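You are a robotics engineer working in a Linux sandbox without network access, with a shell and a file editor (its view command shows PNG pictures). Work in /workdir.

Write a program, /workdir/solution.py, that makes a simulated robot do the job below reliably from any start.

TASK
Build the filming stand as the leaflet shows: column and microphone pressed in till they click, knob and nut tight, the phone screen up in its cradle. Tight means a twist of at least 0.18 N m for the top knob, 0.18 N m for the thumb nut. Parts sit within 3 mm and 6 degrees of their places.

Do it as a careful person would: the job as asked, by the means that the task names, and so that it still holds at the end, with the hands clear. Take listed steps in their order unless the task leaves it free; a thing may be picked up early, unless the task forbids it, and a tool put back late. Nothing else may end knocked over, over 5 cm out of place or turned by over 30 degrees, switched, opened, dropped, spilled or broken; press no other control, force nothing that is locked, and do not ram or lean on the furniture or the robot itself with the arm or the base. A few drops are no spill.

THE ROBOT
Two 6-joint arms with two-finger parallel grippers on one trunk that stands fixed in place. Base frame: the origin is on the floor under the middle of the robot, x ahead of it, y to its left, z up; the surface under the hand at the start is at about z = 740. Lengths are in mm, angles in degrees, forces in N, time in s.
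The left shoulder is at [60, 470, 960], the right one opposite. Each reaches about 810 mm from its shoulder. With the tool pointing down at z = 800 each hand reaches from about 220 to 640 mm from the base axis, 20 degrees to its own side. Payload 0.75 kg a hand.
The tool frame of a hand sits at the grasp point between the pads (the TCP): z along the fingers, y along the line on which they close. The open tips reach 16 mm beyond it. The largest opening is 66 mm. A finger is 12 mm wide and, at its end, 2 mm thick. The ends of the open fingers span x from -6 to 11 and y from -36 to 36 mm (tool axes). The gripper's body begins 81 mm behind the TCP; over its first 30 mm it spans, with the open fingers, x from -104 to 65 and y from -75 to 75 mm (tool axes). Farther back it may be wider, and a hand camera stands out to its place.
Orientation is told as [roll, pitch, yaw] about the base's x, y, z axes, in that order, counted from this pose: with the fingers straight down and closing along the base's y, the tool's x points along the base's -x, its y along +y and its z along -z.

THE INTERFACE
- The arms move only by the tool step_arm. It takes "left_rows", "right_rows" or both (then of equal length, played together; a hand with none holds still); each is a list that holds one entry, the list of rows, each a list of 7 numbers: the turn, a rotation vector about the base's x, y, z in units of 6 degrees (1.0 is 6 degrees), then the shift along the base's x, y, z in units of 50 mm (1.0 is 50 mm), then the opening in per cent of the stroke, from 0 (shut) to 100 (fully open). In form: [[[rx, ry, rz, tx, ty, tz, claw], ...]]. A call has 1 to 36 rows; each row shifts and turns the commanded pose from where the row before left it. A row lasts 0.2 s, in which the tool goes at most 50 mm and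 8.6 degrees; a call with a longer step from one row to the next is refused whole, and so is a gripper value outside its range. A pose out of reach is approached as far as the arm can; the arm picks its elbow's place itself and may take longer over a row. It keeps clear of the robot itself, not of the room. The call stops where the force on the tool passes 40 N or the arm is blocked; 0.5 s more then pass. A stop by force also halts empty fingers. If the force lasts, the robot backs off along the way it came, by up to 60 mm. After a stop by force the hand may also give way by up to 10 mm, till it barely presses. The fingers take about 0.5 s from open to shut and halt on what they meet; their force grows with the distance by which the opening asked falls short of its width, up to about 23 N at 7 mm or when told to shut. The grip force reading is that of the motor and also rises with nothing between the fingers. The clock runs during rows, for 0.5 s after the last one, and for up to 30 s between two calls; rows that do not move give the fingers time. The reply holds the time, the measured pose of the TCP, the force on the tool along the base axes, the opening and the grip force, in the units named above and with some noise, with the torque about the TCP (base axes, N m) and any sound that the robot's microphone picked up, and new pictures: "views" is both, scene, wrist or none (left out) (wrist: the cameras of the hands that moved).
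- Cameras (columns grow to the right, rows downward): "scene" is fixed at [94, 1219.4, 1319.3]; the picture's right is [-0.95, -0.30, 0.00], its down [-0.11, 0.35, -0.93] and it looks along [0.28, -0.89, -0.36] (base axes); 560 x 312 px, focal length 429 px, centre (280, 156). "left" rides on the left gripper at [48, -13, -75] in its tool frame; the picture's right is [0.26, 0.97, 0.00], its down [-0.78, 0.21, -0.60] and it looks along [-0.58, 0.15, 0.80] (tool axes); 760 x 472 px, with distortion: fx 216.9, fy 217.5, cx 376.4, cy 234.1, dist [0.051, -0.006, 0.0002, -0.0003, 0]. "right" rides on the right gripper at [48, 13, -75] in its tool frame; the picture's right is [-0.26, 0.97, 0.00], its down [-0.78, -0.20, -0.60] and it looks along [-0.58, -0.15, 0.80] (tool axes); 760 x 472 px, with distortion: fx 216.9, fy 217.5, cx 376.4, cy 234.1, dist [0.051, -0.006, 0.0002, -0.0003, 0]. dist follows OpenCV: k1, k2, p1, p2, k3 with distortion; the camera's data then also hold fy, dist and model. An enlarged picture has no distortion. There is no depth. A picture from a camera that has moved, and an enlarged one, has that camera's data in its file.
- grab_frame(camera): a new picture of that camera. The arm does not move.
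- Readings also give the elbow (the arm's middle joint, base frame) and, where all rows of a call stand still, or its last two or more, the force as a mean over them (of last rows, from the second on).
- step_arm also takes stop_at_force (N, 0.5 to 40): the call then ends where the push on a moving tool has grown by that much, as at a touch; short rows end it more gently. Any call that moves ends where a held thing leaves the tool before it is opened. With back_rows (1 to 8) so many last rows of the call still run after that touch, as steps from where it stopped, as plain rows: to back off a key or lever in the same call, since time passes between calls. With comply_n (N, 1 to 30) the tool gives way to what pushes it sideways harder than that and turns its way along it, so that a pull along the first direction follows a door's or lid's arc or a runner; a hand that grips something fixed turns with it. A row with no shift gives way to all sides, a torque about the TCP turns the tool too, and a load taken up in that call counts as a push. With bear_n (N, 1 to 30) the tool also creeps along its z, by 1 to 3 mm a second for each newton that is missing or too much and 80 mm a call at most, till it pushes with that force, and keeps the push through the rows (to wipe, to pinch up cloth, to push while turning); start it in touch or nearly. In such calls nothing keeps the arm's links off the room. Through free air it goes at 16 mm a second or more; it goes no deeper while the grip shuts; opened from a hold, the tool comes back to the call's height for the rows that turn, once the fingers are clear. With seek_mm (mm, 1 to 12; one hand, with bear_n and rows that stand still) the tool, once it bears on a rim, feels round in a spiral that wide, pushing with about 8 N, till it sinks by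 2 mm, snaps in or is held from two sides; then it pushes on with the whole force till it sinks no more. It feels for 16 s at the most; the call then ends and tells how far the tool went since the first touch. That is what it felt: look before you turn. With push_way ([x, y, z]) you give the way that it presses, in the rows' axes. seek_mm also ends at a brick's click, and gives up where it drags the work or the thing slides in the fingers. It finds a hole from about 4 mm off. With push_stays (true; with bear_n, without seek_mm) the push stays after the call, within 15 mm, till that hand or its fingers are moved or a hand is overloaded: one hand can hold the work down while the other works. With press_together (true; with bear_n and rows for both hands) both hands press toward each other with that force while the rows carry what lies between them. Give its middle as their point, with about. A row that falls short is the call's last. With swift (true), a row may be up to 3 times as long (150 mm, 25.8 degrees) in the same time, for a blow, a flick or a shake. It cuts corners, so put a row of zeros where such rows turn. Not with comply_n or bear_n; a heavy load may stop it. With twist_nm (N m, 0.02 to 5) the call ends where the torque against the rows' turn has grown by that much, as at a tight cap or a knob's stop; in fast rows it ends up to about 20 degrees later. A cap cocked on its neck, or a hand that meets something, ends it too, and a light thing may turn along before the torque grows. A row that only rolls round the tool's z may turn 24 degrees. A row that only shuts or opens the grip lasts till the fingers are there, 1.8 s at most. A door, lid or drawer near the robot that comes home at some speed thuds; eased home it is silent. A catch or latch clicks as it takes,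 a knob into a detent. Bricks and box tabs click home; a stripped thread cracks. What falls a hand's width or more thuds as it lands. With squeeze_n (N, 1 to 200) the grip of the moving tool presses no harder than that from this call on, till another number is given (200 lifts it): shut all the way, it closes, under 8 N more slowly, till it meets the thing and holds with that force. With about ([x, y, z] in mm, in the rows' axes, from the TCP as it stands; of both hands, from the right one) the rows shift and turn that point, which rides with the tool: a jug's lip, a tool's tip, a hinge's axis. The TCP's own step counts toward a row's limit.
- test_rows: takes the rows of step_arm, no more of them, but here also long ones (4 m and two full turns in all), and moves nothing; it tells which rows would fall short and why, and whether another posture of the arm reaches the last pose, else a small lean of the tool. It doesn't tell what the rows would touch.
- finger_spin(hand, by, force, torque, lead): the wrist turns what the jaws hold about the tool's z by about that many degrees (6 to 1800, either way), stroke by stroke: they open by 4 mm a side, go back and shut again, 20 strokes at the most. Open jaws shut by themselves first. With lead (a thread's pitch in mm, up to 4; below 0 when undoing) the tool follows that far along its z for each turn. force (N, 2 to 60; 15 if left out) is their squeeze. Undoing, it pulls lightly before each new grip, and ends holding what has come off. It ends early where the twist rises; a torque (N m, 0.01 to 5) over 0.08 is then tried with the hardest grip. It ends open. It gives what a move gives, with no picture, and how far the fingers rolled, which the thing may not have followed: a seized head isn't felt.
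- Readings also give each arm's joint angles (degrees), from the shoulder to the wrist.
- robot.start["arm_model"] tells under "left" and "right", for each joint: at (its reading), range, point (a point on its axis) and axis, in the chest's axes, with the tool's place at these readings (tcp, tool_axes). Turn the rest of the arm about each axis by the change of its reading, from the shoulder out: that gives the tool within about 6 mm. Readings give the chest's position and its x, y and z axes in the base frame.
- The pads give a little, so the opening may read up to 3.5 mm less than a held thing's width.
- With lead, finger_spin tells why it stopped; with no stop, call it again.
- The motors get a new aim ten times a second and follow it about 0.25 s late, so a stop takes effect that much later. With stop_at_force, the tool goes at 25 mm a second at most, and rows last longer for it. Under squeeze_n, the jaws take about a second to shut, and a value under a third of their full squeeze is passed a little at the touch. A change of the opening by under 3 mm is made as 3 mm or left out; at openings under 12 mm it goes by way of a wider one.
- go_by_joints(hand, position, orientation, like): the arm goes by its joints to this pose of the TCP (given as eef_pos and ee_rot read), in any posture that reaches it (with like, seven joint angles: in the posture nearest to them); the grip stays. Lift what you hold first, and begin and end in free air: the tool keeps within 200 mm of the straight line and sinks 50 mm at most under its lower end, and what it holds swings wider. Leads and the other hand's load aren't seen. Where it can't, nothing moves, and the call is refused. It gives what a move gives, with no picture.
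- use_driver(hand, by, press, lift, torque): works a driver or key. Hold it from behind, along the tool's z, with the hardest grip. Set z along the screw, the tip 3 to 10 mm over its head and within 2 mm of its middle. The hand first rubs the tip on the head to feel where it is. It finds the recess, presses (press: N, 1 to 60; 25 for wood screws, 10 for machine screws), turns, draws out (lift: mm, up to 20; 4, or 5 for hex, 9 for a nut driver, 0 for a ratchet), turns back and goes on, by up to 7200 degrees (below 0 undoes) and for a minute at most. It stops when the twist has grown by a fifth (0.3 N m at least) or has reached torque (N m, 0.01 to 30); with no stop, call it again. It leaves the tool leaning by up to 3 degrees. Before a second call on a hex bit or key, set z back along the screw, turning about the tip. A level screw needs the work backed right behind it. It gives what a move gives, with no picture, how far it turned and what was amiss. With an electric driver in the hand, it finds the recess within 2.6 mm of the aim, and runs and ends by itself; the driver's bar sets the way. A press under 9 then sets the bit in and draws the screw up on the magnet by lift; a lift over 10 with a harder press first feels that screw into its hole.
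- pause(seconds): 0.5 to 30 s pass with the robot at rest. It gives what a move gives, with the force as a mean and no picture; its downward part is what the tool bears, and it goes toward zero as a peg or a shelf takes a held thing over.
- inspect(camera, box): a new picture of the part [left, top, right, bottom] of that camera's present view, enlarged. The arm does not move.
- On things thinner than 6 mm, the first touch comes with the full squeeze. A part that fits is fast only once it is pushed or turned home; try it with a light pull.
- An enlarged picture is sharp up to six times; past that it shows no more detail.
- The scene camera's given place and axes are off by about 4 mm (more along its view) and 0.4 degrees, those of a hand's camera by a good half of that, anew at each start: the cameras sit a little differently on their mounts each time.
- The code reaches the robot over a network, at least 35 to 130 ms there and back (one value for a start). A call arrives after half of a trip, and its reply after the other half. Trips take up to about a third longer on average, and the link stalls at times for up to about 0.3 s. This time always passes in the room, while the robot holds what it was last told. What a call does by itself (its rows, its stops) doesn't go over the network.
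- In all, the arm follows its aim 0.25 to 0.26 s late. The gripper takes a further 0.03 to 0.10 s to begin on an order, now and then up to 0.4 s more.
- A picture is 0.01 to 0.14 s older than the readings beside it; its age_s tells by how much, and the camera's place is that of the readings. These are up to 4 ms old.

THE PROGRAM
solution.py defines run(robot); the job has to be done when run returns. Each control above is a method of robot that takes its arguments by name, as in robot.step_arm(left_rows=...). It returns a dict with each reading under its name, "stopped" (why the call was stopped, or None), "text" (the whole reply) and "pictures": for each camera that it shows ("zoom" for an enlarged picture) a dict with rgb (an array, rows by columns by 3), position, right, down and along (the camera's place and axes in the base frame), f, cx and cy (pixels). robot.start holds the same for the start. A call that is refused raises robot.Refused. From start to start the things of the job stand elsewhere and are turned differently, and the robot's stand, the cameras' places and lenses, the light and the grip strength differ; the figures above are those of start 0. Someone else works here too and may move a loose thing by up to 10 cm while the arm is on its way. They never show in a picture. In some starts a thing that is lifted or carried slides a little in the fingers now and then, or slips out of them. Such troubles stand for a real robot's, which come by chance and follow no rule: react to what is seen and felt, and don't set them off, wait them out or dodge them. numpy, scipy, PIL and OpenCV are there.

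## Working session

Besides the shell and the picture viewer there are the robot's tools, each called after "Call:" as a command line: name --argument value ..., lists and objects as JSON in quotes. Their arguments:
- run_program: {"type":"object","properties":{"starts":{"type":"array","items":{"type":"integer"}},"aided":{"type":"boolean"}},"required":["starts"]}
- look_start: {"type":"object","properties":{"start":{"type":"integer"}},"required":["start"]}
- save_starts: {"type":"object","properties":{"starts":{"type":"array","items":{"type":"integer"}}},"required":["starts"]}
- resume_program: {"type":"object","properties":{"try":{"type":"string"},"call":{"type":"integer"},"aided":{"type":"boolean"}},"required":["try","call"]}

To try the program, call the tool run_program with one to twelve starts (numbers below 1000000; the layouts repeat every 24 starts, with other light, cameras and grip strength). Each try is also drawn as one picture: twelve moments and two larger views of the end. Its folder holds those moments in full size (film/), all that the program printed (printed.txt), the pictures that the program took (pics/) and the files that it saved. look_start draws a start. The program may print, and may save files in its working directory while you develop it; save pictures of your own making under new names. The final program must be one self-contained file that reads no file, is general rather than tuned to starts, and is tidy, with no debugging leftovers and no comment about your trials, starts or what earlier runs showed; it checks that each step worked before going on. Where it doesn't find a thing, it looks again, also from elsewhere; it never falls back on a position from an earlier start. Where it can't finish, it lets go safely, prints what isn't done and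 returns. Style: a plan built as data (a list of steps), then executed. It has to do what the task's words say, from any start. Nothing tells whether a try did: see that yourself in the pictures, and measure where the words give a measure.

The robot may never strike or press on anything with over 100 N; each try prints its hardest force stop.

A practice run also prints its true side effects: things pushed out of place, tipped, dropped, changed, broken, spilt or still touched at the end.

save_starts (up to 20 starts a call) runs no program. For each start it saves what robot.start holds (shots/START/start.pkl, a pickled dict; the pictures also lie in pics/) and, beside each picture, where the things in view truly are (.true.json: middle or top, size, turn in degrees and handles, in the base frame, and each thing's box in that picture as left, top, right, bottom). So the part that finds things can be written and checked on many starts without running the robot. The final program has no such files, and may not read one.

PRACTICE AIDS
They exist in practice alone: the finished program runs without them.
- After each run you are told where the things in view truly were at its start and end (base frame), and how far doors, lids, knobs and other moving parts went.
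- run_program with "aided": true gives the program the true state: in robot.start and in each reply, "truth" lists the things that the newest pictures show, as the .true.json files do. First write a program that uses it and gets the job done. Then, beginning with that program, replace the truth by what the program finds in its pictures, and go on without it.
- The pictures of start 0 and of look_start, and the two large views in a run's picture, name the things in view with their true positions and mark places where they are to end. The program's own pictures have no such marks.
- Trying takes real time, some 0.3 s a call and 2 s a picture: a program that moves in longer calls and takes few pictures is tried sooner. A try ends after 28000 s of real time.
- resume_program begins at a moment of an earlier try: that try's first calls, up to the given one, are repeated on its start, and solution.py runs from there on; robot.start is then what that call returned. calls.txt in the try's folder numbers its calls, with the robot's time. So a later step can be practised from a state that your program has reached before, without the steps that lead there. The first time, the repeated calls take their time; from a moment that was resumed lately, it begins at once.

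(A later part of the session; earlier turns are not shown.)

View /workdir/dev/sheet.png

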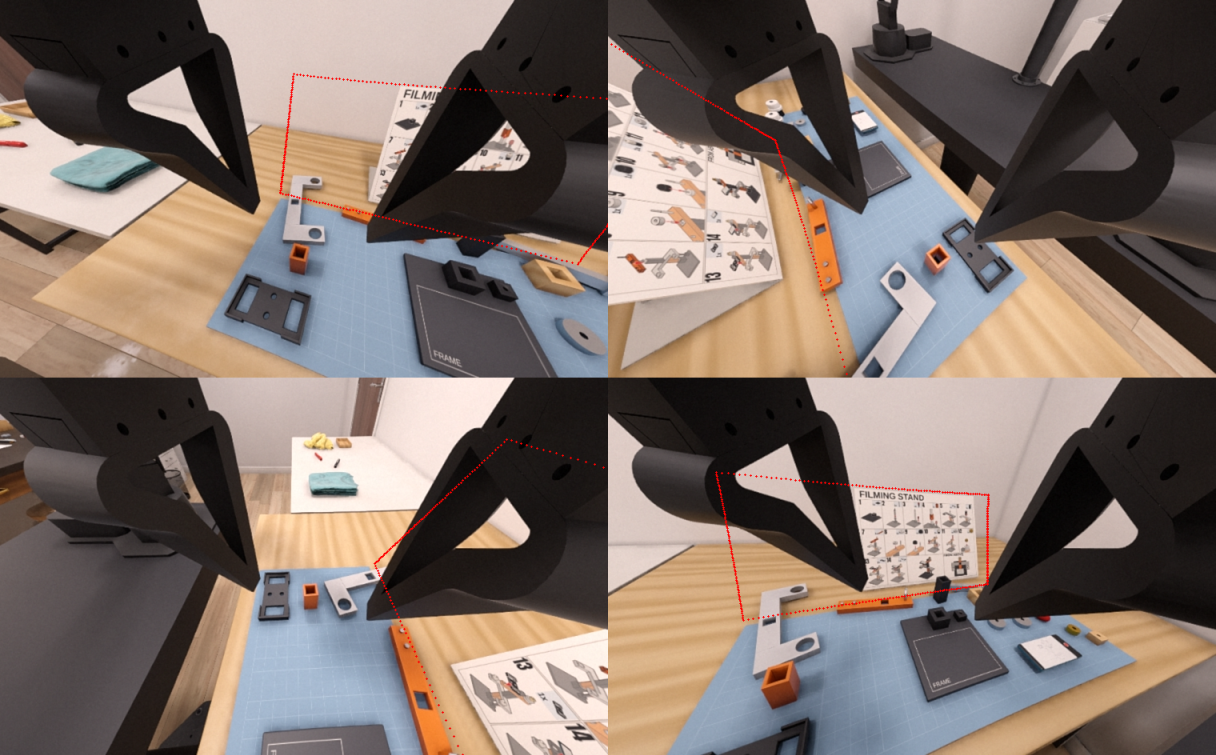

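```bash
cd /workdir && wc -l src/*.py && cat build.sh dv.sh lg.sh && cat src/a_geom.py src/b_parts.py
```

```text
   291 src/a_geom.py
   170 src/b_parts.py
   203 src/c_vision.py
    58 src/d_kin.py
   283 src/e_arm.py
    78 src/f_mat.py
   143 src/g_room.py
   169 src/h_search.py
   228 src/i_grasp.py
   102 src/j_scout.py
   113 src/k_fitting.py
   143 src/l_builder.py
    56 src/m_plan.py
  2037 total
#!/bin/bash
# usage: build.sh [extra files]
cd /workdir; python3 - "$@" <<'PY'
import sys,glob
open('solution.py','w').write('\n\n'.join(open(f).read().rstrip('\n')+'\n' for f in sorted(glob.glob('src/*.py'))+sys.argv[1:]))
PY
python3 -m py_compile solution.py && wc -l solution.py
#!/bin/bash
# usage: dv.sh LIMIT [RUN K] [skip list]
cd /workdir; if [ -n "$2" ] && [ "$2" != - ]; then R="('$2',$3)"; else R=None; fi
echo "LIMIT=$1; RESUME=$R; SKIP=[$4]" > dev/cfg.py; ./build.sh dev/hook.py dev/cfg.py dev/lim.py $5
#!/bin/bash
# usage: lg.sh RUN_startS [from call] [to call] [exclude regex]
grep -v "stock_up\|^  File\|^    \S\|^     *[~^]\|Traceback" /workdir/runs/$1/log.txt | awk -v a=${2:-0} -v b=${3:-99999} '$1+0>=a && $1+0<=b' | grep -Ev "${4:-zzzz}" | tr -s ' ' | sed 's/\[ /[/g; s/ \]/]/g' | cut -c1-${W:-190}
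import re
from contextlib import suppress
from dataclasses import dataclass
from functools import cache, cached_property

import cv2
import numpy as np
from scipy.optimize import minimize
from scipy.spatial import ConvexHull, cKDTree
from scipy.spatial.transform import Rotation

# ---------------------------------------------------------------------------
# Poses: 4x4 matrices, millimetres and degrees
# ---------------------------------------------------------------------------
X, Y, Z = np.eye(3)
DOWN = np.diag([-1.0, 1.0, -1.0, 1.0])


def unit(v):
    return np.asarray(v, float) / (np.linalg.norm(v, axis=-1, keepdims=True) + 1e-12)


def norm(v):
    return float(np.linalg.norm(v))


def turn(vector):
    """Rotation matrix of a rotation vector in degrees."""
    return cv2.Rodrigues(np.radians(np.asarray(vector, float)))[0]


def turn_of(T):
    return np.degrees(Rotation.from_matrix(T[..., :3, :3]).as_rotvec())


def pose(p=(0, 0, 0), R=None):
    T = np.eye(4)
    T[:3, 3] = p
    if R is not None:
        T[:3, :3] = R[:3, :3]
    return T


def spin(axis, angles):
    """Poses turned about axis 0, 1 or 2 by one angle or by each of many."""
    i, j = (axis + 1) % 3, (axis + 2) % 3
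    T = np.zeros(np.shape(angles) + (4, 4))
    T[..., axis, axis] = T[..., 3, 3] = 1
    T[..., i, i] = T[..., j, j] = np.cos(np.radians(angles))
    T[..., j, i] = np.sin(np.radians(angles))
    T[..., i, j] = -T[..., j, i]
    return T


def inv(T):
    result = T.copy()
    result[..., :3, :3] = np.swapaxes(T[..., :3, :3], -1, -2)
    result[..., :3, 3] = -(T[..., :3, :3] * T[..., :3, 3:]).sum(-2)
    return result


def apply(T, points):
    """One point or many, carried by one pose or by each of many."""
    points = np.asarray(points, float)
    place = T[..., :3, 3] if points.ndim == 1 else T[..., None, :3, 3]
    return points @ np.swapaxes(T[..., :3, :3], -1, -2) + place


def shifted(T, by):
    result = T + np.zeros(np.shape(by)[:-1] + (4, 4))
    result[..., :3, 3] += by
    return result


def nudged(T, step):
    """T shifted by step[:3] and turned about its own origin by step[3:] (outer axes)."""
    return pose(T[:3, 3] + step[:3], turn(step[3:]) @ T[:3, :3])


def gap(A, B):
    """The step that nudges A into B."""
    return np.concatenate([B[..., :3, 3] - A[..., :3, 3], turn_of(B @ inv(A))], -1)


def between(A, B, count):
    """So many poses on the straight way from A to B, B included."""
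    step = gap(A, B)
    return np.array([nudged(A, step * (i + 1) / count) for i in range(count)])


def yaw_of(T):
    return float(np.degrees(np.arctan2(T[1, 0] - T[0, 1], T[0, 0] + T[1, 1])))


def tilt_of(T):
    return float(np.degrees(np.arccos(np.clip(T[2, 2], -1, 1))))


def wrap(angle, period=360.0):
    return (angle + period / 2) % period - period / 2


def aimed(azimuth, tilt):
    """The tool leaning from straight down toward an azimuth, its camera underneath."""
    return spin(2, azimuth) @ spin(1, -np.asarray(tilt, float)) @ DOWN


# ---------------------------------------------------------------------------
# Shapes: convex solids (for hiding and collision) and the edges a camera sees
# ---------------------------------------------------------------------------
STEP, LINE = 0, 1


def rect(x0, x1, y0, y1, z):
    return [(x0, y0, z), (x1, y0, z), (x1, y1, z), (x0, y1, z)]


def square(width, z, x=0.0, y=0.0):
    return rect(x - width / 2, x + width / 2, y - width / 2, y + width / 2, z)


def circle(radius, z, x=0.0, y=0.0, n=24):
    a = np.arange(n) * 2 * np.pi / n
    return np.stack([x + radius * np.cos(a), y + radius * np.sin(a), np.full(n, float(z))], 1)


class Shape:
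    def __init__(self, spacing=1.0, halo=-0.35, berth=0.0):
        """spacing: of its edge points; halo: how much more than itself it hides; berth: the room it is given."""
        self.spacing, self.halo, self.berth = spacing, halo, berth
        self.corners, self.limbs = [], []
        self.points, self.tangents, self.kinds = np.zeros((0, 3)), np.zeros((0, 3)), np.zeros(0, int)

    def count(self, length):
        return max(2, int(length / self.spacing))

    def _edges(self, points, tangents, kind):
        self.points = np.vstack([self.points, points])
        self.tangents = np.vstack([self.tangents, np.broadcast_to(tangents, points.shape)])
        self.kinds = np.append(self.kinds, np.full(len(points), kind))

    def line(self, a, b, kind=STEP):
        a, b = np.array(a, float), np.array(b, float)
        length = norm(b - a)
        margin = min(0.25, 1.2 / length)
        self._edges(a + np.linspace(margin, 1 - margin, self.count(length))[:, None] * (b - a), unit(b - a), kind)
        return self

    def loop(self, corners, kind=STEP):
        for a, b in zip(corners, list(corners[1:]) + [corners[0]]):
            self.line(a, b, kind)
        return self

    def ring(self, radius, z, x=0.0, y=0.0):
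        rim = circle(1, 0, n=max(20, self.count(6.3 * radius)))
        self._edges(rim * radius + (x, y, z), np.cross(Z, rim), STEP)
        return self

    def solid(self, corners):
        self.corners.append(np.array(corners, float))
        return self

    def prism(self, bottom, top, foot=True):
        self.solid(list(bottom) + list(top)).loop(top)
        for a, b in zip(bottom, top):
            self.line(a, b)
        return self.loop(bottom) if foot else self

    def box(self, x0, x1, y0, y1, z0, z1, foot=True):
        return self.prism(rect(x0, x1, y0, y1, z0), rect(x0, x1, y0, y1, z1), foot)

    def post(self, width, z0, z1, x=0.0, y=0.0, foot=True):
        return self.prism(square(width, z0, x, y), square(width, z1, x, y), foot)

    def lathe(self, profile, rings=(), x=0.0, y=0.0):
        """A convex turned body; profile holds (radius, z), rings the entries that are sharp edges."""
        self.solid(np.vstack([circle(r, z, x, y, 12) for r, z in profile]))
        self.limbs += [(x, y, *a, *b) for a, b in zip(profile, profile[1:]) if abs(b[1] - a[1]) > 0.3]
        for i in rings:
            self.ring(*profile[i], x, y)
        return self

    def rod(self, radius, z0, z1, x=0.0, y=0.0, rings=(0, 1)):
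        return self.lathe([(radius, z0), (radius, z1)], rings, x, y)

    @cached_property
    def planes(self):
        """For each solid: its faces (n, d with n.x + d < 0 inside), its middle and its half size."""
        result = []
        for corners in self.corners:
            low, high = corners.min(0), corners.max(0)
            box = np.hstack([np.vstack([np.eye(3), -np.eye(3)]), np.concatenate([-high, low])[:, None]])
            faces = np.unique(np.round(np.vstack([ConvexHull(corners).equations, box]), 4) + 0.0, axis=0)
            result.append((faces, (low + high) / 2, (high - low) / 2))
        return result

    @cached_property
    def hull(self):
        corners = np.vstack(self.corners)
        return corners[ConvexHull(corners).vertices]

    @cached_property
    def middle(self):
        return (self.hull.min(0) + self.hull.max(0)) / 2

    @cached_property
    def radius(self):
        return np.linalg.norm(self.hull - self.middle, axis=1).max()

    @cached_property
    def skin(self):
        """Points all over the surface, the corners and edges first."""
        spacing, edges, faces = np.clip(self.radius / 10, 3.5, 25), [], []
        for corners in self.corners:
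            for a, b, c in corners[ConvexHull(corners).simplices]:
                n = int(2 * max(norm(a - b), norm(b - c), norm(c - a)) / spacing) + 1
                i, j = np.nonzero(np.add.outer(np.arange(n + 1), np.arange(n + 1)) <= n)
                points = (np.outer(i, a) + np.outer(j, b) + np.outer(n - i - j, c)) / n
                edges.append(points[i * j * (n - i - j) == 0])
                faces.append(points)
        points = np.vstack(self.corners + edges + faces)
        tree, covered, kept = cKDTree(points), np.zeros(len(points), bool), []
        for i in range(len(points)):
            if not covered[i]:
                kept.append(i)
                covered[tree.query_ball_point(points[i], 0.9 * spacing)] = True
        return np.vstack([points[kept], self.hull])

    def outline(self, eye):
        """Edge points, tangents and kinds for an eye at this place in the shape's own frame."""
        points, tangents, kinds = [self.points], [self.tangents], [self.kinds]
        for x, y, r0, z0, r1, z1 in self.limbs:
            slope = (r1 - r0) / (z1 - z0)
            cosine = (r0 + slope * (eye[2] - z0)) / (np.hypot(eye[0] - x, eye[1] - y) + 1e-9)
            if abs(cosine) >= 1:
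                continue
            share = np.linspace(0.12, 0.88, self.count(1.5 * np.hypot(r1 - r0, z1 - z0)))[:, None]
            for side in (-1, 1):
                a = np.arctan2(eye[1] - y, eye[0] - x) + side * np.arccos(cosine)
                p0, p1 = (np.array([x + r * np.cos(a), y + r * np.sin(a), z]) for r, z in ((r0, z0), (r1, z1)))
                points.append(p0 + share * (p1 - p0))
                tangents.append(np.tile(unit(p1 - p0), (len(share), 1)))
                kinds.append(np.full(len(share), STEP))
        return np.vstack(points), np.vstack(tangents), np.concatenate(kinds)

    def hides(self, points, eye, grow):
        """Which of the points (own frame) lie behind or in a solid that is grown by so much."""
        hidden = np.zeros(len(points), bool)
        ray = eye - points
        square_length = (ray ** 2).sum(1)
        for faces, middle, half in self.planes:
            along = np.clip(((middle - points) * ray).sum(1) / square_length, 0, 1)
            miss = ((points + along[:, None] * ray - middle) ** 2).sum(1)
            near = np.flatnonzero((miss < (norm(half) + max(grow, 0)) ** 2) & ~hidden)
            if len(near):
                height = points[near] @ faces[:, :3].T + faces[:, 3] - grow
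                rate = ray[near] @ faces[:, :3].T + 1e-9
                cross = -height / rate
                enter = np.where(rate < 0, cross, 0).max(1)
                leave = np.where(rate > 0, cross, 1).min(1)
                hidden[near] = np.maximum(enter, 0) < np.minimum(leave, 1)
        return hidden

    def distance(self, points, cap):
        """About how far each point (own frame) lies outside the solids, cap at the most."""
        result = np.full(points.shape[:-1], float(cap))
        for faces, middle, half in self.planes:
            offset = np.abs(points - middle) - half
            near = (offset[..., 0] < cap) & (offset[..., 1] < cap) & (offset[..., 2] < cap)
            if near.any():
                result[near] = np.minimum(result[near], (faces[:, :3] @ points[near].T + faces[:, 3:]).max(0))
        return result


def clearance(movers, obstacles, cap):
    """How near shapes come to the obstacles (cap at the most); movers holds each shape with its many poses."""
    result = np.full(len(movers[0][1]), float(cap))
    middles = np.array([apply(poses, shape.middle) for shape, poses in movers])
    sizes = np.array([shape.radius + shape.berth for shape, _ in movers])[:, None]
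    for body in obstacles:
        back, other = inv(body.world), body.shape
        bounds = other.distance(apply(back, middles), 400) - sizes - other.berth
        for (shape, poses), bound in zip(movers, bounds):
            near, berth = bound < result, shape.berth + other.berth
            if near.any():
                if shape.radius < other.radius:
                    distance = other.distance(apply(back @ poses[near], shape.skin), cap + berth)
                else:
                    distance = shape.distance(apply(inv(back @ poses[near]), other.skin), cap + berth)
                result[near] = np.minimum(result[near], distance.min(1) - berth)
    return result
# ---------------------------------------------------------------------------
# The things of the job. The world frame lies in the middle of the mat's top, x away from the robot.
# A part's frame is upright and unturned when the part is built in; its origin is under its (main) hole.
# ---------------------------------------------------------------------------
MAT_HALF = np.array([150.0, 400.0])
MAT_HEIGHT, TABLE_LEVEL = 746.0, -6.0
COLUMN_AT, MIC_AT = np.array([55.1, 0.0]), np.array([55.1, -61.9])
LAMP_HOLE, BOOM_STUD, CRADLE_AT = np.array([-53.7, 95.8]), 55.2, -89.8


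def mat_shape(grid):
    shape = Shape(2.0).loop(rect(-149.8, 149.8, -399.8, 399.8, 0))
    for x in range(-130, 131, 20) if grid else ():
        shape.line((x, -380, 0), (x, 380, 0), LINE)
    for y in range(-380, 381, 20) if grid else ():
        shape.line((-130, y, 0), (130, y, 0), LINE)
    return shape


def base_shape():
    return (Shape().post(169, 0, 11.7, foot=False).loop(rect(-76.1, 22.1, -72.9, 72.9, 11.8), LINE)
            .post(39.4, 11.7, 41.6, *COLUMN_AT).loop(square(20.3, 41.6, *COLUMN_AT))
            .post(23.5, 11.7, 29.6, *MIC_AT).ring(3.1, 29.6, *MIC_AT))


def column_shape():
    return (Shape().prism(square(17.1, 0), square(20.1, 1.5)).post(20.1, 1.5, 27.6, foot=False)
            .post(29.5, 27.6, 33.4).post(20.1, 33.4, 193.2, foot=False)
            .prism(square(20.1, 193.2), square(16, 195.4), foot=False)
            .lathe([(3.86, 195.4), (3.86, 216.6), (3.0, 217.7)], [2]))


def mic_shape():
    return (Shape().rod(2.9, 0, 13.8, rings=[0]).rod(6.85, 13.8, 43.6, rings=[0])
            .lathe([(7.2, 43.6), (11.3, 47.9), (11.3, 65.5), (8.2, 70.6), (2.5, 73.8)], [0]))


def spacer_shape(height):
    return Shape().post(29.6, 0, height - 0.4).loop(square(20.6, height - 0.4))


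def yoke_shape():
    shape = Shape().solid(rect(-17, 17, -76, 76, 0) + rect(-17, 17, -76, 76, 15.6)).loop(square(20.2, 15.6))
    corners = [(17, -116.9), (17, 116.9), (-74.9, 116.9), (-74.9, 75.1), (-17, 75.1), (-17, -75.1), (-74.9, -75.1),
               (-74.9, -116.9)]
    for z in (0.1, 15.6):
        shape.loop([(x, y, z) for x, y in corners])
    for x, y in corners:
        shape.line((x, y, 0), (x, y, 15.6))
    for side in (-1, 1):
        arm = (-74.9, 17, side * 75.1, side * 116.9)
        shape.solid(rect(*arm, 0) + rect(*arm, 15.6)).ring(14.8, 15.6, LAMP_HOLE[0], side * LAMP_HOLE[1])
    return shape


def boom_shape():
    shape = Shape().box(-114.6, 75, -15.8, 15.8, 0.1, 15.6).loop(square(20.2, 15.6))
    shape.lathe([(3.86, 15.6), (3.86, 55), (3.0, 56)], [0, 2], BOOM_STUD)
    for x in (CRADLE_AT - 14, CRADLE_AT + 14):
        shape.rod(3.8, 15.6, 21.5, x, rings=[0])
    return shape


def disc_shape(radius, height, hole):
    return Shape().rod(radius, 0, height).ring(hole, height)


def knob_shape():
    return Shape().lathe([(15.7, 0.3), (15.7, 17.1), (12.6, 21.0), (7, 23.1), (1, 23.8)], [0, 1])


def nut_shape():
    return Shape().rod(8.7, 0, 3.6, rings=[0]).rod(12.75, 3.6, 15.9).ring(4.1, 15.9)


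def lamp_shape():
    return (Shape().rod(14.5, 0, 23.7, rings=[0]).rod(20, 23.7, 28.9)
            .lathe([(17, 28.9), (17, 43.6), (14.8, 45.9)]).ring(4.9, 46.2))


def cradle_shape():
    shape = Shape().solid(rect(-28.7, 28.7, -60, 60, 0) + rect(-28.7, 28.7, -60, 60, 7.8))
    wall = [(-31.5, 31), (-31.5, 62.4), (31.5, 62.4), (31.5, 31), (28.8, 31), (28.8, 59.8), (-28.8, 59.8), (-28.8, 31)]
    for side in (-1, 1):
        for z in (0.1, 7.8):
            shape.line((side * 28.7, -31, z), (side * 28.7, 31, z))
        shape.ring(4.2, 7.8, side * 14).loop(rect(-20, 20, side * 31, side * 52.5, 7.8))
        shape.loop([(x, side * y, 14.7) for x, y in wall])
        for x, y in wall[:4]:
            shape.line((x, side * y, 0), (x, side * y, 14.7))
        for (x0, y0), (x1, y1) in zip(wall[:3], wall[1:4]):
            shape.line((x0, side * y0, 0.1), (x1, side * y1, 0.1))
        for x0, x1, y0 in ((-31.5, -28.8, 31), (28.8, 31.5, 31), (-31.5, 31.5, 59.8)):
            shape.solid(rect(x0, x1, side * y0, side * 62.4, 0) + rect(x0, x1, side * y0, side * 62.4, 14.7))
    return shape


def phone_shape():
    shape = Shape().box(-27.6, 27.6, -58.5, 58.5, 0.6, 8.4).ring(4.2, 8.7, 0, -49.5)
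    return shape.line((-26, -40.2, 8.7), (26, -40.2, 8.7)).line((-26, 52.7, 8.7), (26, 52.7, 8.7))


def slab(x0, x1, y0, y1, z0, z1, **options):
    return Shape(**options).solid(rect(x0, x1, y0, y1, z0) + rect(x0, x1, y0, y1, z1))


SHAPES = {
    "base": base_shape(), "column": column_shape(), "microphone": mic_shape(),
    "short spacer": spacer_shape(55), "long spacer": spacer_shape(75), "yoke": yoke_shape(), "boom": boom_shape(),
    "washer": disc_shape(15, 9, 4.25), "weight": disc_shape(21, 11.9, 4.1), "knob": knob_shape(), "nut": nut_shape(),
    "lamp": lamp_shape(), "cradle": cradle_shape(), "phone": phone_shape(),
    "column rest": Shape().post(44, 0, 32).loop(square(21.4, 32)),
    "microphone rest": Shape().post(26, 0, 18).ring(3.5, 18),
}


# The gripper in its tool frame. A finger's frame lies on its gripping face; side is +1 or -1 along y.
def finger_shape(side):
    tip = [(-1.3, 0, 15.8), (8.5, 0, 15.8), (-1.3, 2.5, 15.8), (8.5, 2.5, 15.8)]
    knee = [(-19, 4.5, -38), (18.5, 4.5, -38), (-19, 16, -38), (18.5, 22, -38)]
    heel = [(-25, 6, -54), (26, 6, -48), (26, 24, -48), (26, 6, -56), (26, 24, -56), (-22, 20, -54)]
    root = [(x, y, -79) for x in (-21, 21) for y in (7, 27)]
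    shape = Shape(halo=1.8)
    for corners in (tip + knee, knee + heel + root):
        shape.solid([(x, side * y, z) for x, y, z in corners])
    return shape


def palm_shape(side):
    shape = Shape(halo=2.0, berth=4)
    for x0, x1, y0, y1, z0, z1 in ((-22, 22, -75, 75, -104, -79), (20, 34, -35, 35, -104, -79),
                                   (-39, 22, -23, 23, -215, -104), (-66, -38, -15, 15, -136, -104)):
        shape.solid(rect(x0, x1, y0, y1, z0) + rect(x0, x1, y0, y1, z1))
    shape.solid([(x, y, z) for x, z in ((-108, -116), (-99, -88), (-58, -108), (-69, -139)) for y in (-23, 23)])
    return shape.solid([(x, side * y, z) for x, z in ((44, -84), (54, -70), (67, -80), (58, -94), (34, -92))
                        for y in (4, 26)])


FOREARM_SHAPE = slab(-30, 320, -28, 28, -26, 26, halo=2.0, berth=12)
UPPER_ARM_SHAPE = slab(-25, 85, -35, 35, 0, 330, halo=2.0, berth=12)

# What the arms keep clear of: the table, the wall at its right end, the room that the leaflet may take,
# and the robot's own stand (in its frame)
TABLE_SHAPE = slab(-190, 600, -700, 700, -60, TABLE_LEVEL).solid(
    rect(-150, 150, -400, 400, -60) + rect(-150, 150, -400, 400, 0))
WALL_SHAPE = slab(-700, 600, -800, -695, -60, 900)
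LEAFLET_SHAPE = Shape().solid(rect(168, 420, -260, 410, 0) + rect(292, 420, -260, 410, 275))
STAND_SHAPE = slab(-300, 175, -620, 620, 600, 833).rod(95, 833, 910, 60, 470).rod(95, 833, 910, 60, -470)
UNSEEN_SHAPE = slab(-200, 250, -480, 480, 0, 230)

# A part's paints from its foot up (each reaches to that height), the turn about its z that changes nothing,
# and the ways in which it can rest (tilts about its x and y), the usual one first
KINDS = {
    "base": ({"dark": 99}, 360, [(0, 0)]),
    "yoke": ({"pale": 99}, 360, [(0, 0), (180, 0)]),
    "boom": ({"orange": 15.7, "pale": 99}, 360, [(0, 0), (90, 0), (-90, 0)]),
    "cradle": ({"dark": 99}, 180, [(0, 0), (180, 0)]),
    "phone": ({"pale": 99}, 360, [(0, 0)]),
    "column rest": ({"wood": 99}, 90, [(0, 0)]),
    "column": ({"pale": 999}, 90, [(0, 91.7)]),
    "lamp": ({"dark": 23.7, "pale": 99}, 0, [(0, 0), (0, 77), (0, 101), (0, 180)]),
    "long spacer": ({"dark": 99}, 90, [(0, 0), (0, 90)]),
    "short spacer": ({"orange": 99}, 90, [(0, 0), (0, 90)]),
    "microphone rest": ({"wood": 99}, 90, [(0, 0)]),
    "microphone": ({"pale": 13.8, "dark": 43.6, "red": 99}, 0, [(0, 83)]),
    "weight": ({"pale": 99}, 0, [(0, 0), (0, 90)]),
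    "knob": ({"dark": 99}, 0, [(0, 0), (0, 90), (0, 170)]),
    "washer": ({"pale": 99}, 0, [(0, 0), (0, 90)]),
    "nut": ({"brass": 99}, 0, [(0, 0), (0, 180), (0, 90)]),
}
```

```bash
cd /workdir && cat src/c_vision.py src/d_kin.py
```

```text
# ---------------------------------------------------------------------------
# Vision: shapes are fitted to the edges in one or more pictures
# ---------------------------------------------------------------------------
class Body:
    """A rigid thing with a pose T in its parent's frame (the base frame if it has none)."""

    def __init__(self, name, shape, T=None, parent=None):
        self.name, self.shape, self.parent = name, shape, parent
        self.T, self.doubt = np.eye(4) if T is None else T, None

    @property
    def world(self):
        return self.T if self.parent is None else self.parent.world @ self.T

    @property
    def place(self):
        return self.world[:3, 3]

    def chain(self):
        return [self] + (self.parent.chain() if self.parent else [])

    def attach(self, parent):
        self.T = self.world if parent is None else inv(parent.world) @ self.world
        self.parent = parent


def hidden_from(eye, points, bodies):
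    result = np.zeros(len(points), bool)
    for body in bodies:
        if body.shape.corners and not result.all():
            back = inv(body.world)
            result[~result] = body.shape.hides(apply(back, points[~result]), apply(back, eye), body.shape.halo)
    return result


class View:
    """A picture, taken by a camera body whose axes are right, down and along."""

    def __init__(self, picture, camera):
        self.camera, self.rgb = camera, picture["rgb"]
        self.f = np.array([picture["f"], picture.get("fy", picture["f"])], float)
        self.centre = np.array([picture["cx"], picture["cy"]], float)
        self.k = np.array(picture.get("dist", np.zeros(5)), float)
        self.size = np.array(self.rgb.shape[1::-1])
        self.blinders, self.paints, self._levels = [], None, {}

    def level(self, blur):
        if blur not in self._levels:
            self._levels[blur] = cv2.GaussianBlur(np.log(self.rgb.astype(np.float32) + 25), (0, 0), 0.7 * blur)
        return self._levels[blur]

    def pixels(self, local):
        """Pixels of points in the camera's frame; those far outside the field go off the picture."""
        flat = local[..., :2] / np.maximum(local[..., 2:], 1e-3)
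        r2 = np.minimum((flat ** 2).sum(-1, keepdims=True), 5.0)
        return flat * (1 + self.k[0] * r2 + self.k[1] * r2 ** 2) * self.f + self.centre

    def project(self, points):
        return self.pixels(apply(inv(self.camera.world), points))

    def rays(self, uv):
        flat = cv2.undistortPoints((uv - self.centre) / self.f, np.eye(3), self.k)[:, 0]
        return np.hstack([flat, np.ones((len(flat), 1))]) @ self.camera.world[:3, :3].T

    def ground(self, uv):
        """Where the pixels' rays meet the level of the mat."""
        rays, eye = self.rays(uv), self.camera.place
        return eye - rays * (eye[2] / np.minimum(rays[:, 2:], -0.02))

    def inside(self, uv, margin=2.0):
        return ((uv > margin) & (uv < self.size - 1 - margin)).all(-1)

    def sample(self, image, uv):
        uv = uv.astype(np.float32)
        return cv2.remap(image, uv[..., 0], uv[..., 1], cv2.INTER_LINEAR, borderMode=cv2.BORDER_REPLICATE)

    def hidden(self, points, bodies):
        return hidden_from(self.camera.place, points, bodies + self.blinders)

    def edges(self, body, hiders, spacing=4.0):
        """The body's edge points that should show: own-frame points, tangents, kinds."""
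        T = body.world
        points, tangents, kinds = body.shape.outline(apply(inv(T), self.camera.place))
        to_camera = inv(self.camera.world) @ T
        local = apply(to_camera, points)
        uv = self.pixels(local)
        pace = np.linalg.norm(self.pixels(local + 0.1 * tangents @ to_camera[:3, :3].T) - uv, axis=1) * 10
        keep = np.flatnonzero(self.inside(uv, 4) & (local[:, 2] > 15) & (pace * local[:, 2] > 0.2 * self.f[0]))
        travelled = np.floor(np.cumsum(pace[keep] * body.shape.spacing) / spacing)
        keep = keep[np.diff(travelled, prepend=-1) > 0]
        keep = keep[~self.hidden(apply(T, points[keep]), [body] + [b for b in hiders if b is not body])]
        return points[keep], tangents[keep], kinds[keep]

    def normals(self, body, points, tangents):
        to_camera = inv(self.camera.world) @ body.world
        local = apply(to_camera, points)
        uv = self.pixels(local)
        way = unit(self.pixels(local + 0.1 * tangents @ to_camera[:3, :3].T) - uv)
        return uv, np.stack([-way[:, 1], way[:, 0]], 1), local[:, 2]

    def response(self, uv, normal, kind, stride, reach):
        """How much of an edge (or a bright line) lies at each of 2 * reach + 1 strides along the normals."""
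        offsets = np.arange(-reach - 2, reach + 3)[None, :, None] * stride
        along = np.stack([normal[:, 1], -normal[:, 0]], 1)[:, None] * min(stride, 2.0)
        track = uv[:, None] + offsets * normal[:, None]
        image = self.level(2 ** int(max(0, np.round(np.log2(stride)))))
        profile = sum(self.sample(image, track + k * along) for k in (-2, -1, 0, 1, 2)) / 5
        if kind == LINE:
            grey = profile.mean(2)
            return 3 * np.maximum(np.minimum(grey[:, 2:-2] - grey[:, :-4], grey[:, 2:-2] - grey[:, 4:]), 0), profile
        change = profile[:, 3:-1] - profile[:, 1:-3]
        grey = change.mean(2, keepdims=True)
        return np.sqrt(grey[..., 0] ** 2 + 3 * ((change - grey) ** 2).mean(2)), profile


class Trace:
    """Where a view shows edges near those of a body as it is now believed to lie."""
    REACH, PEAKS = 9, 4

    def __init__(self, view, body, edges, kind, radius):
        self.view, self.body = view, body
        self.points, self.tangents = edges
        uv, self.normal, depth = view.normals(body, *edges)
        self.scale = view.f[0] / depth
        scale = np.median(self.scale)
        self.radius = radius * scale
        self.stride = max(0.8, self.radius / self.REACH, (0.45 if kind == LINE else 0.12) * scale)
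        response, _ = view.response(uv, self.normal, kind, self.stride, self.REACH)
        left, mid, right = response[:, :-2], response[:, 1:-1], response[:, 2:]
        strength = np.where((mid > left) & (mid >= right), mid, 0)
        best = np.argsort(-strength, axis=1)[:, :self.PEAKS]
        exact = best + 1 - self.REACH + np.take_along_axis(
            0.5 * (left - right) / np.minimum(left - 2 * mid + right, -1e-9), best, 1).clip(-0.5, 0.5)
        self.strength = np.take_along_axis(strength, best, 1)
        self.trust = self.strength ** 2 / (self.strength ** 2 + 0.04 ** 2)
        self.marks = (uv * self.normal).sum(1)[:, None] + exact * self.stride
        self.grain = np.hypot(0.4 * self.stride, 0.15 * self.scale)

    def misses(self):
        world = apply(self.body.world, self.points)
        uv = self.view.project(world)
        return world, uv, self.marks - (uv * self.normal).sum(1)[:, None]

    def matched(self):
        """For each point, whether a clear edge lies on it."""
        close = np.abs(self.misses()[2]) < 2 * self.grain[:, None]
        return (close & (self.strength > 0.03)).any(1)

    def equations(self, width, nodes):
        world, uv, miss = self.misses()
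        sigma = np.maximum(width * self.radius, self.grain)[:, None]
        likely = self.trust * (0.05 + np.minimum(self.strength, 0.3)) * np.exp(-0.5 * (miss / sigma) ** 2)
        share = likely / (likely.sum(1, keepdims=True) + 0.015)
        weight = share.sum(1)
        mean = (share * miss).sum(1) / (weight + 1e-9)
        slope = np.stack([((self.view.project(world + 0.01 * axis) - uv) * self.normal).sum(1) * 100
                          for axis in (X, Y, Z)], 1)
        J = np.zeros((len(world), 6 * len(nodes)))
        for sign, chain in ((1, self.body.chain()), (-1, self.view.camera.chain())):
            for i, node in enumerate(nodes):
                if node in chain:
                    axes = node.parent.world[:3, :3] if node.parent else np.eye(3)
                    J[:, 6 * i:6 * i + 3] += sign * slope @ axes
                    J[:, 6 * i + 3:6 * i + 6] += sign * np.radians(np.cross(world - node.place, slope)) @ axes
        return J, mean, weight / (6 * self.grain * sigma[:, 0])


def traces_of(views, bodies, hiders, radius):
    traces = []
    for view in views:
        for body in bodies:
            points, tangents, kinds = view.edges(body, hiders)
            for kind in (STEP, LINE):
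                chosen = kinds == kind
                if chosen.sum() >= 3:
                    traces.append(Trace(view, body, (points[chosen], tangents[chosen]), kind, radius))
    return traces


def fit(views, bodies, free, hiders, radii=(4, 2, 1), priors=None):
    """Moves the free bodies ({body: six standard deviations}) till the bodies' edges lie on the pictures' edges.

    radii: how far from where they are believed to be (mm) edges are sought, round by round.
    Returns for each body the share and the number of its points that found an edge; a free body's doubt becomes
    the covariance of its pose."""
    nodes = list(free)
    means = [(priors or {}).get(node, node.T).copy() for node in nodes]
    stiffness = 1 / np.concatenate([np.asarray(free[node], float) for node in nodes] or [[]]) ** 2
    traces = []
    for radius in radii:
        traces = traces_of(views, bodies, hiders, radius)
        for width in (0.5, 0.4, 0.3, 0.2, 0.15, 0.1) if nodes else ():
            H = np.diag(stiffness)
            g = stiffness * np.concatenate([gap(node.T, mean) for node, mean in zip(nodes, means)])
            for trace in traces:
                J, miss, weight = trace.equations(width, nodes)
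                H += J.T @ (J * weight[:, None])
                g += J.T @ (miss * weight)
            spread = np.linalg.inv(H)
            for i, (node, step) in enumerate(zip(nodes, (spread @ g).reshape(-1, 6))):
                node.T, node.doubt = nudged(node.T, step), spread[6 * i:6 * i + 6, 6 * i:6 * i + 6]
    found = {body: np.concatenate([t.matched() for t in traces if t.body is body] or [[]]) for body in bodies}
    return {body: (float(hits.mean()) if len(hits) else 0.0, int(hits.sum())) for body, hits in found.items()}
# ---------------------------------------------------------------------------
# Kinematics of one arm, from its shoulder: waist, shoulder, elbow, forearm roll, wrist pitch, wrist roll
# ---------------------------------------------------------------------------
UPPER_ARM, FOREARM, HAND = np.array([60.0, 0.0, 300.0]), 300.0, 199.7
JOINT_AXES, JOINT_OFFSETS = (2, 1, 1, 0, 1, 0), (0 * X, 0 * X, UPPER_ARM, 0 * X, FOREARM * X, 0 * X)
TOOL = pose(HAND * X, spin(1, 90))
JOINT_LOW = np.array([-120, -80, 26, -160, 14, -167])
JOINT_HIGH = np.array([120, 66, 168, 160, 108, 167])


def frames(q):
    """The frames of the six joints, then that of the tool, for one posture or many."""
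    angles = np.asarray(q, float) - (0, 0, 90, 0, 0, 0)
    T, result = np.eye(4), []
    for i, (axis, offset) in enumerate(zip(JOINT_AXES, JOINT_OFFSETS)):
        T = T @ shifted(spin(axis, angles[..., i]), offset)
        result.append(T)
    return result + [T @ TOOL]


def tool_pose(q):
    return frames(q)[-1]


def jacobian(q):
    """The tool's step (mm, degrees) for a degree of each joint."""
    *joints, tool = frames(q)
    axes = np.array([T[:3, axis] for T, axis in zip(joints, JOINT_AXES)])
    levers = tool[:3, 3] - np.array([T[:3, 3] for T in joints])
    return np.vstack([np.radians(np.cross(axes, levers)).T, axes.T])


def weighing(q):
    """The torque (N m) on each joint from a newton that hangs at the elbow, at the wrist and at the tool."""
    chain = frames(q)
    return np.stack([np.stack([(np.cross(Z, chain[k][..., :3, 3] - T[..., :3, 3]) * T[..., :3, axis]).sum(-1) * (j < k)
                               for k in (2, 4, 6)], -1) for j, (T, axis) in enumerate(zip(chain, JOINT_AXES))], -2) / 1000


def joints_for(T):
    """Joint angles that put the tool at T (NaN out of reach), elbow up and wrist bent forward."""
    wrist = T[..., :3, 3] - HAND * T[..., :3, 2]
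    upper, span = norm(UPPER_ARM), np.linalg.norm(wrist, axis=-1)
    span = np.where((span > 60) & (span < upper + FOREARM), span, np.nan)
    rise = np.arcsin(wrist[..., 2] / span)
    lean = 90 - np.degrees(rise + np.arccos((upper ** 2 + span ** 2 - FOREARM ** 2) / (2 * upper * span)))
    droop = np.degrees(np.arccos((FOREARM ** 2 + span ** 2 - upper ** 2) / (2 * FOREARM * span)) - rise)
    waist = np.degrees(np.arctan2(wrist[..., 1], wrist[..., 0]))
    shoulder = lean - np.degrees(np.arctan2(UPPER_ARM[0], UPPER_ARM[2]))
    W = spin(1, -droop) @ spin(2, -waist) @ T @ spin(1, -90)
    roll, pitch, twirl = np.degrees([np.arctan2(W[..., 1, 0], -W[..., 2, 0]), np.arccos(W[..., 0, 0].clip(-1, 1)),
                                     np.arctan2(W[..., 0, 1], W[..., 0, 2])])
    return np.stack([waist, shoulder, droop + 90 - shoulder, roll, pitch, twirl], -1)


def leeway(q):
    """How many degrees the joints keep from their limits (below 0 beyond them or out of reach)."""
    return np.nan_to_num(np.minimum(q - JOINT_LOW, JOINT_HIGH - q).min(-1), nan=-99.0)
```

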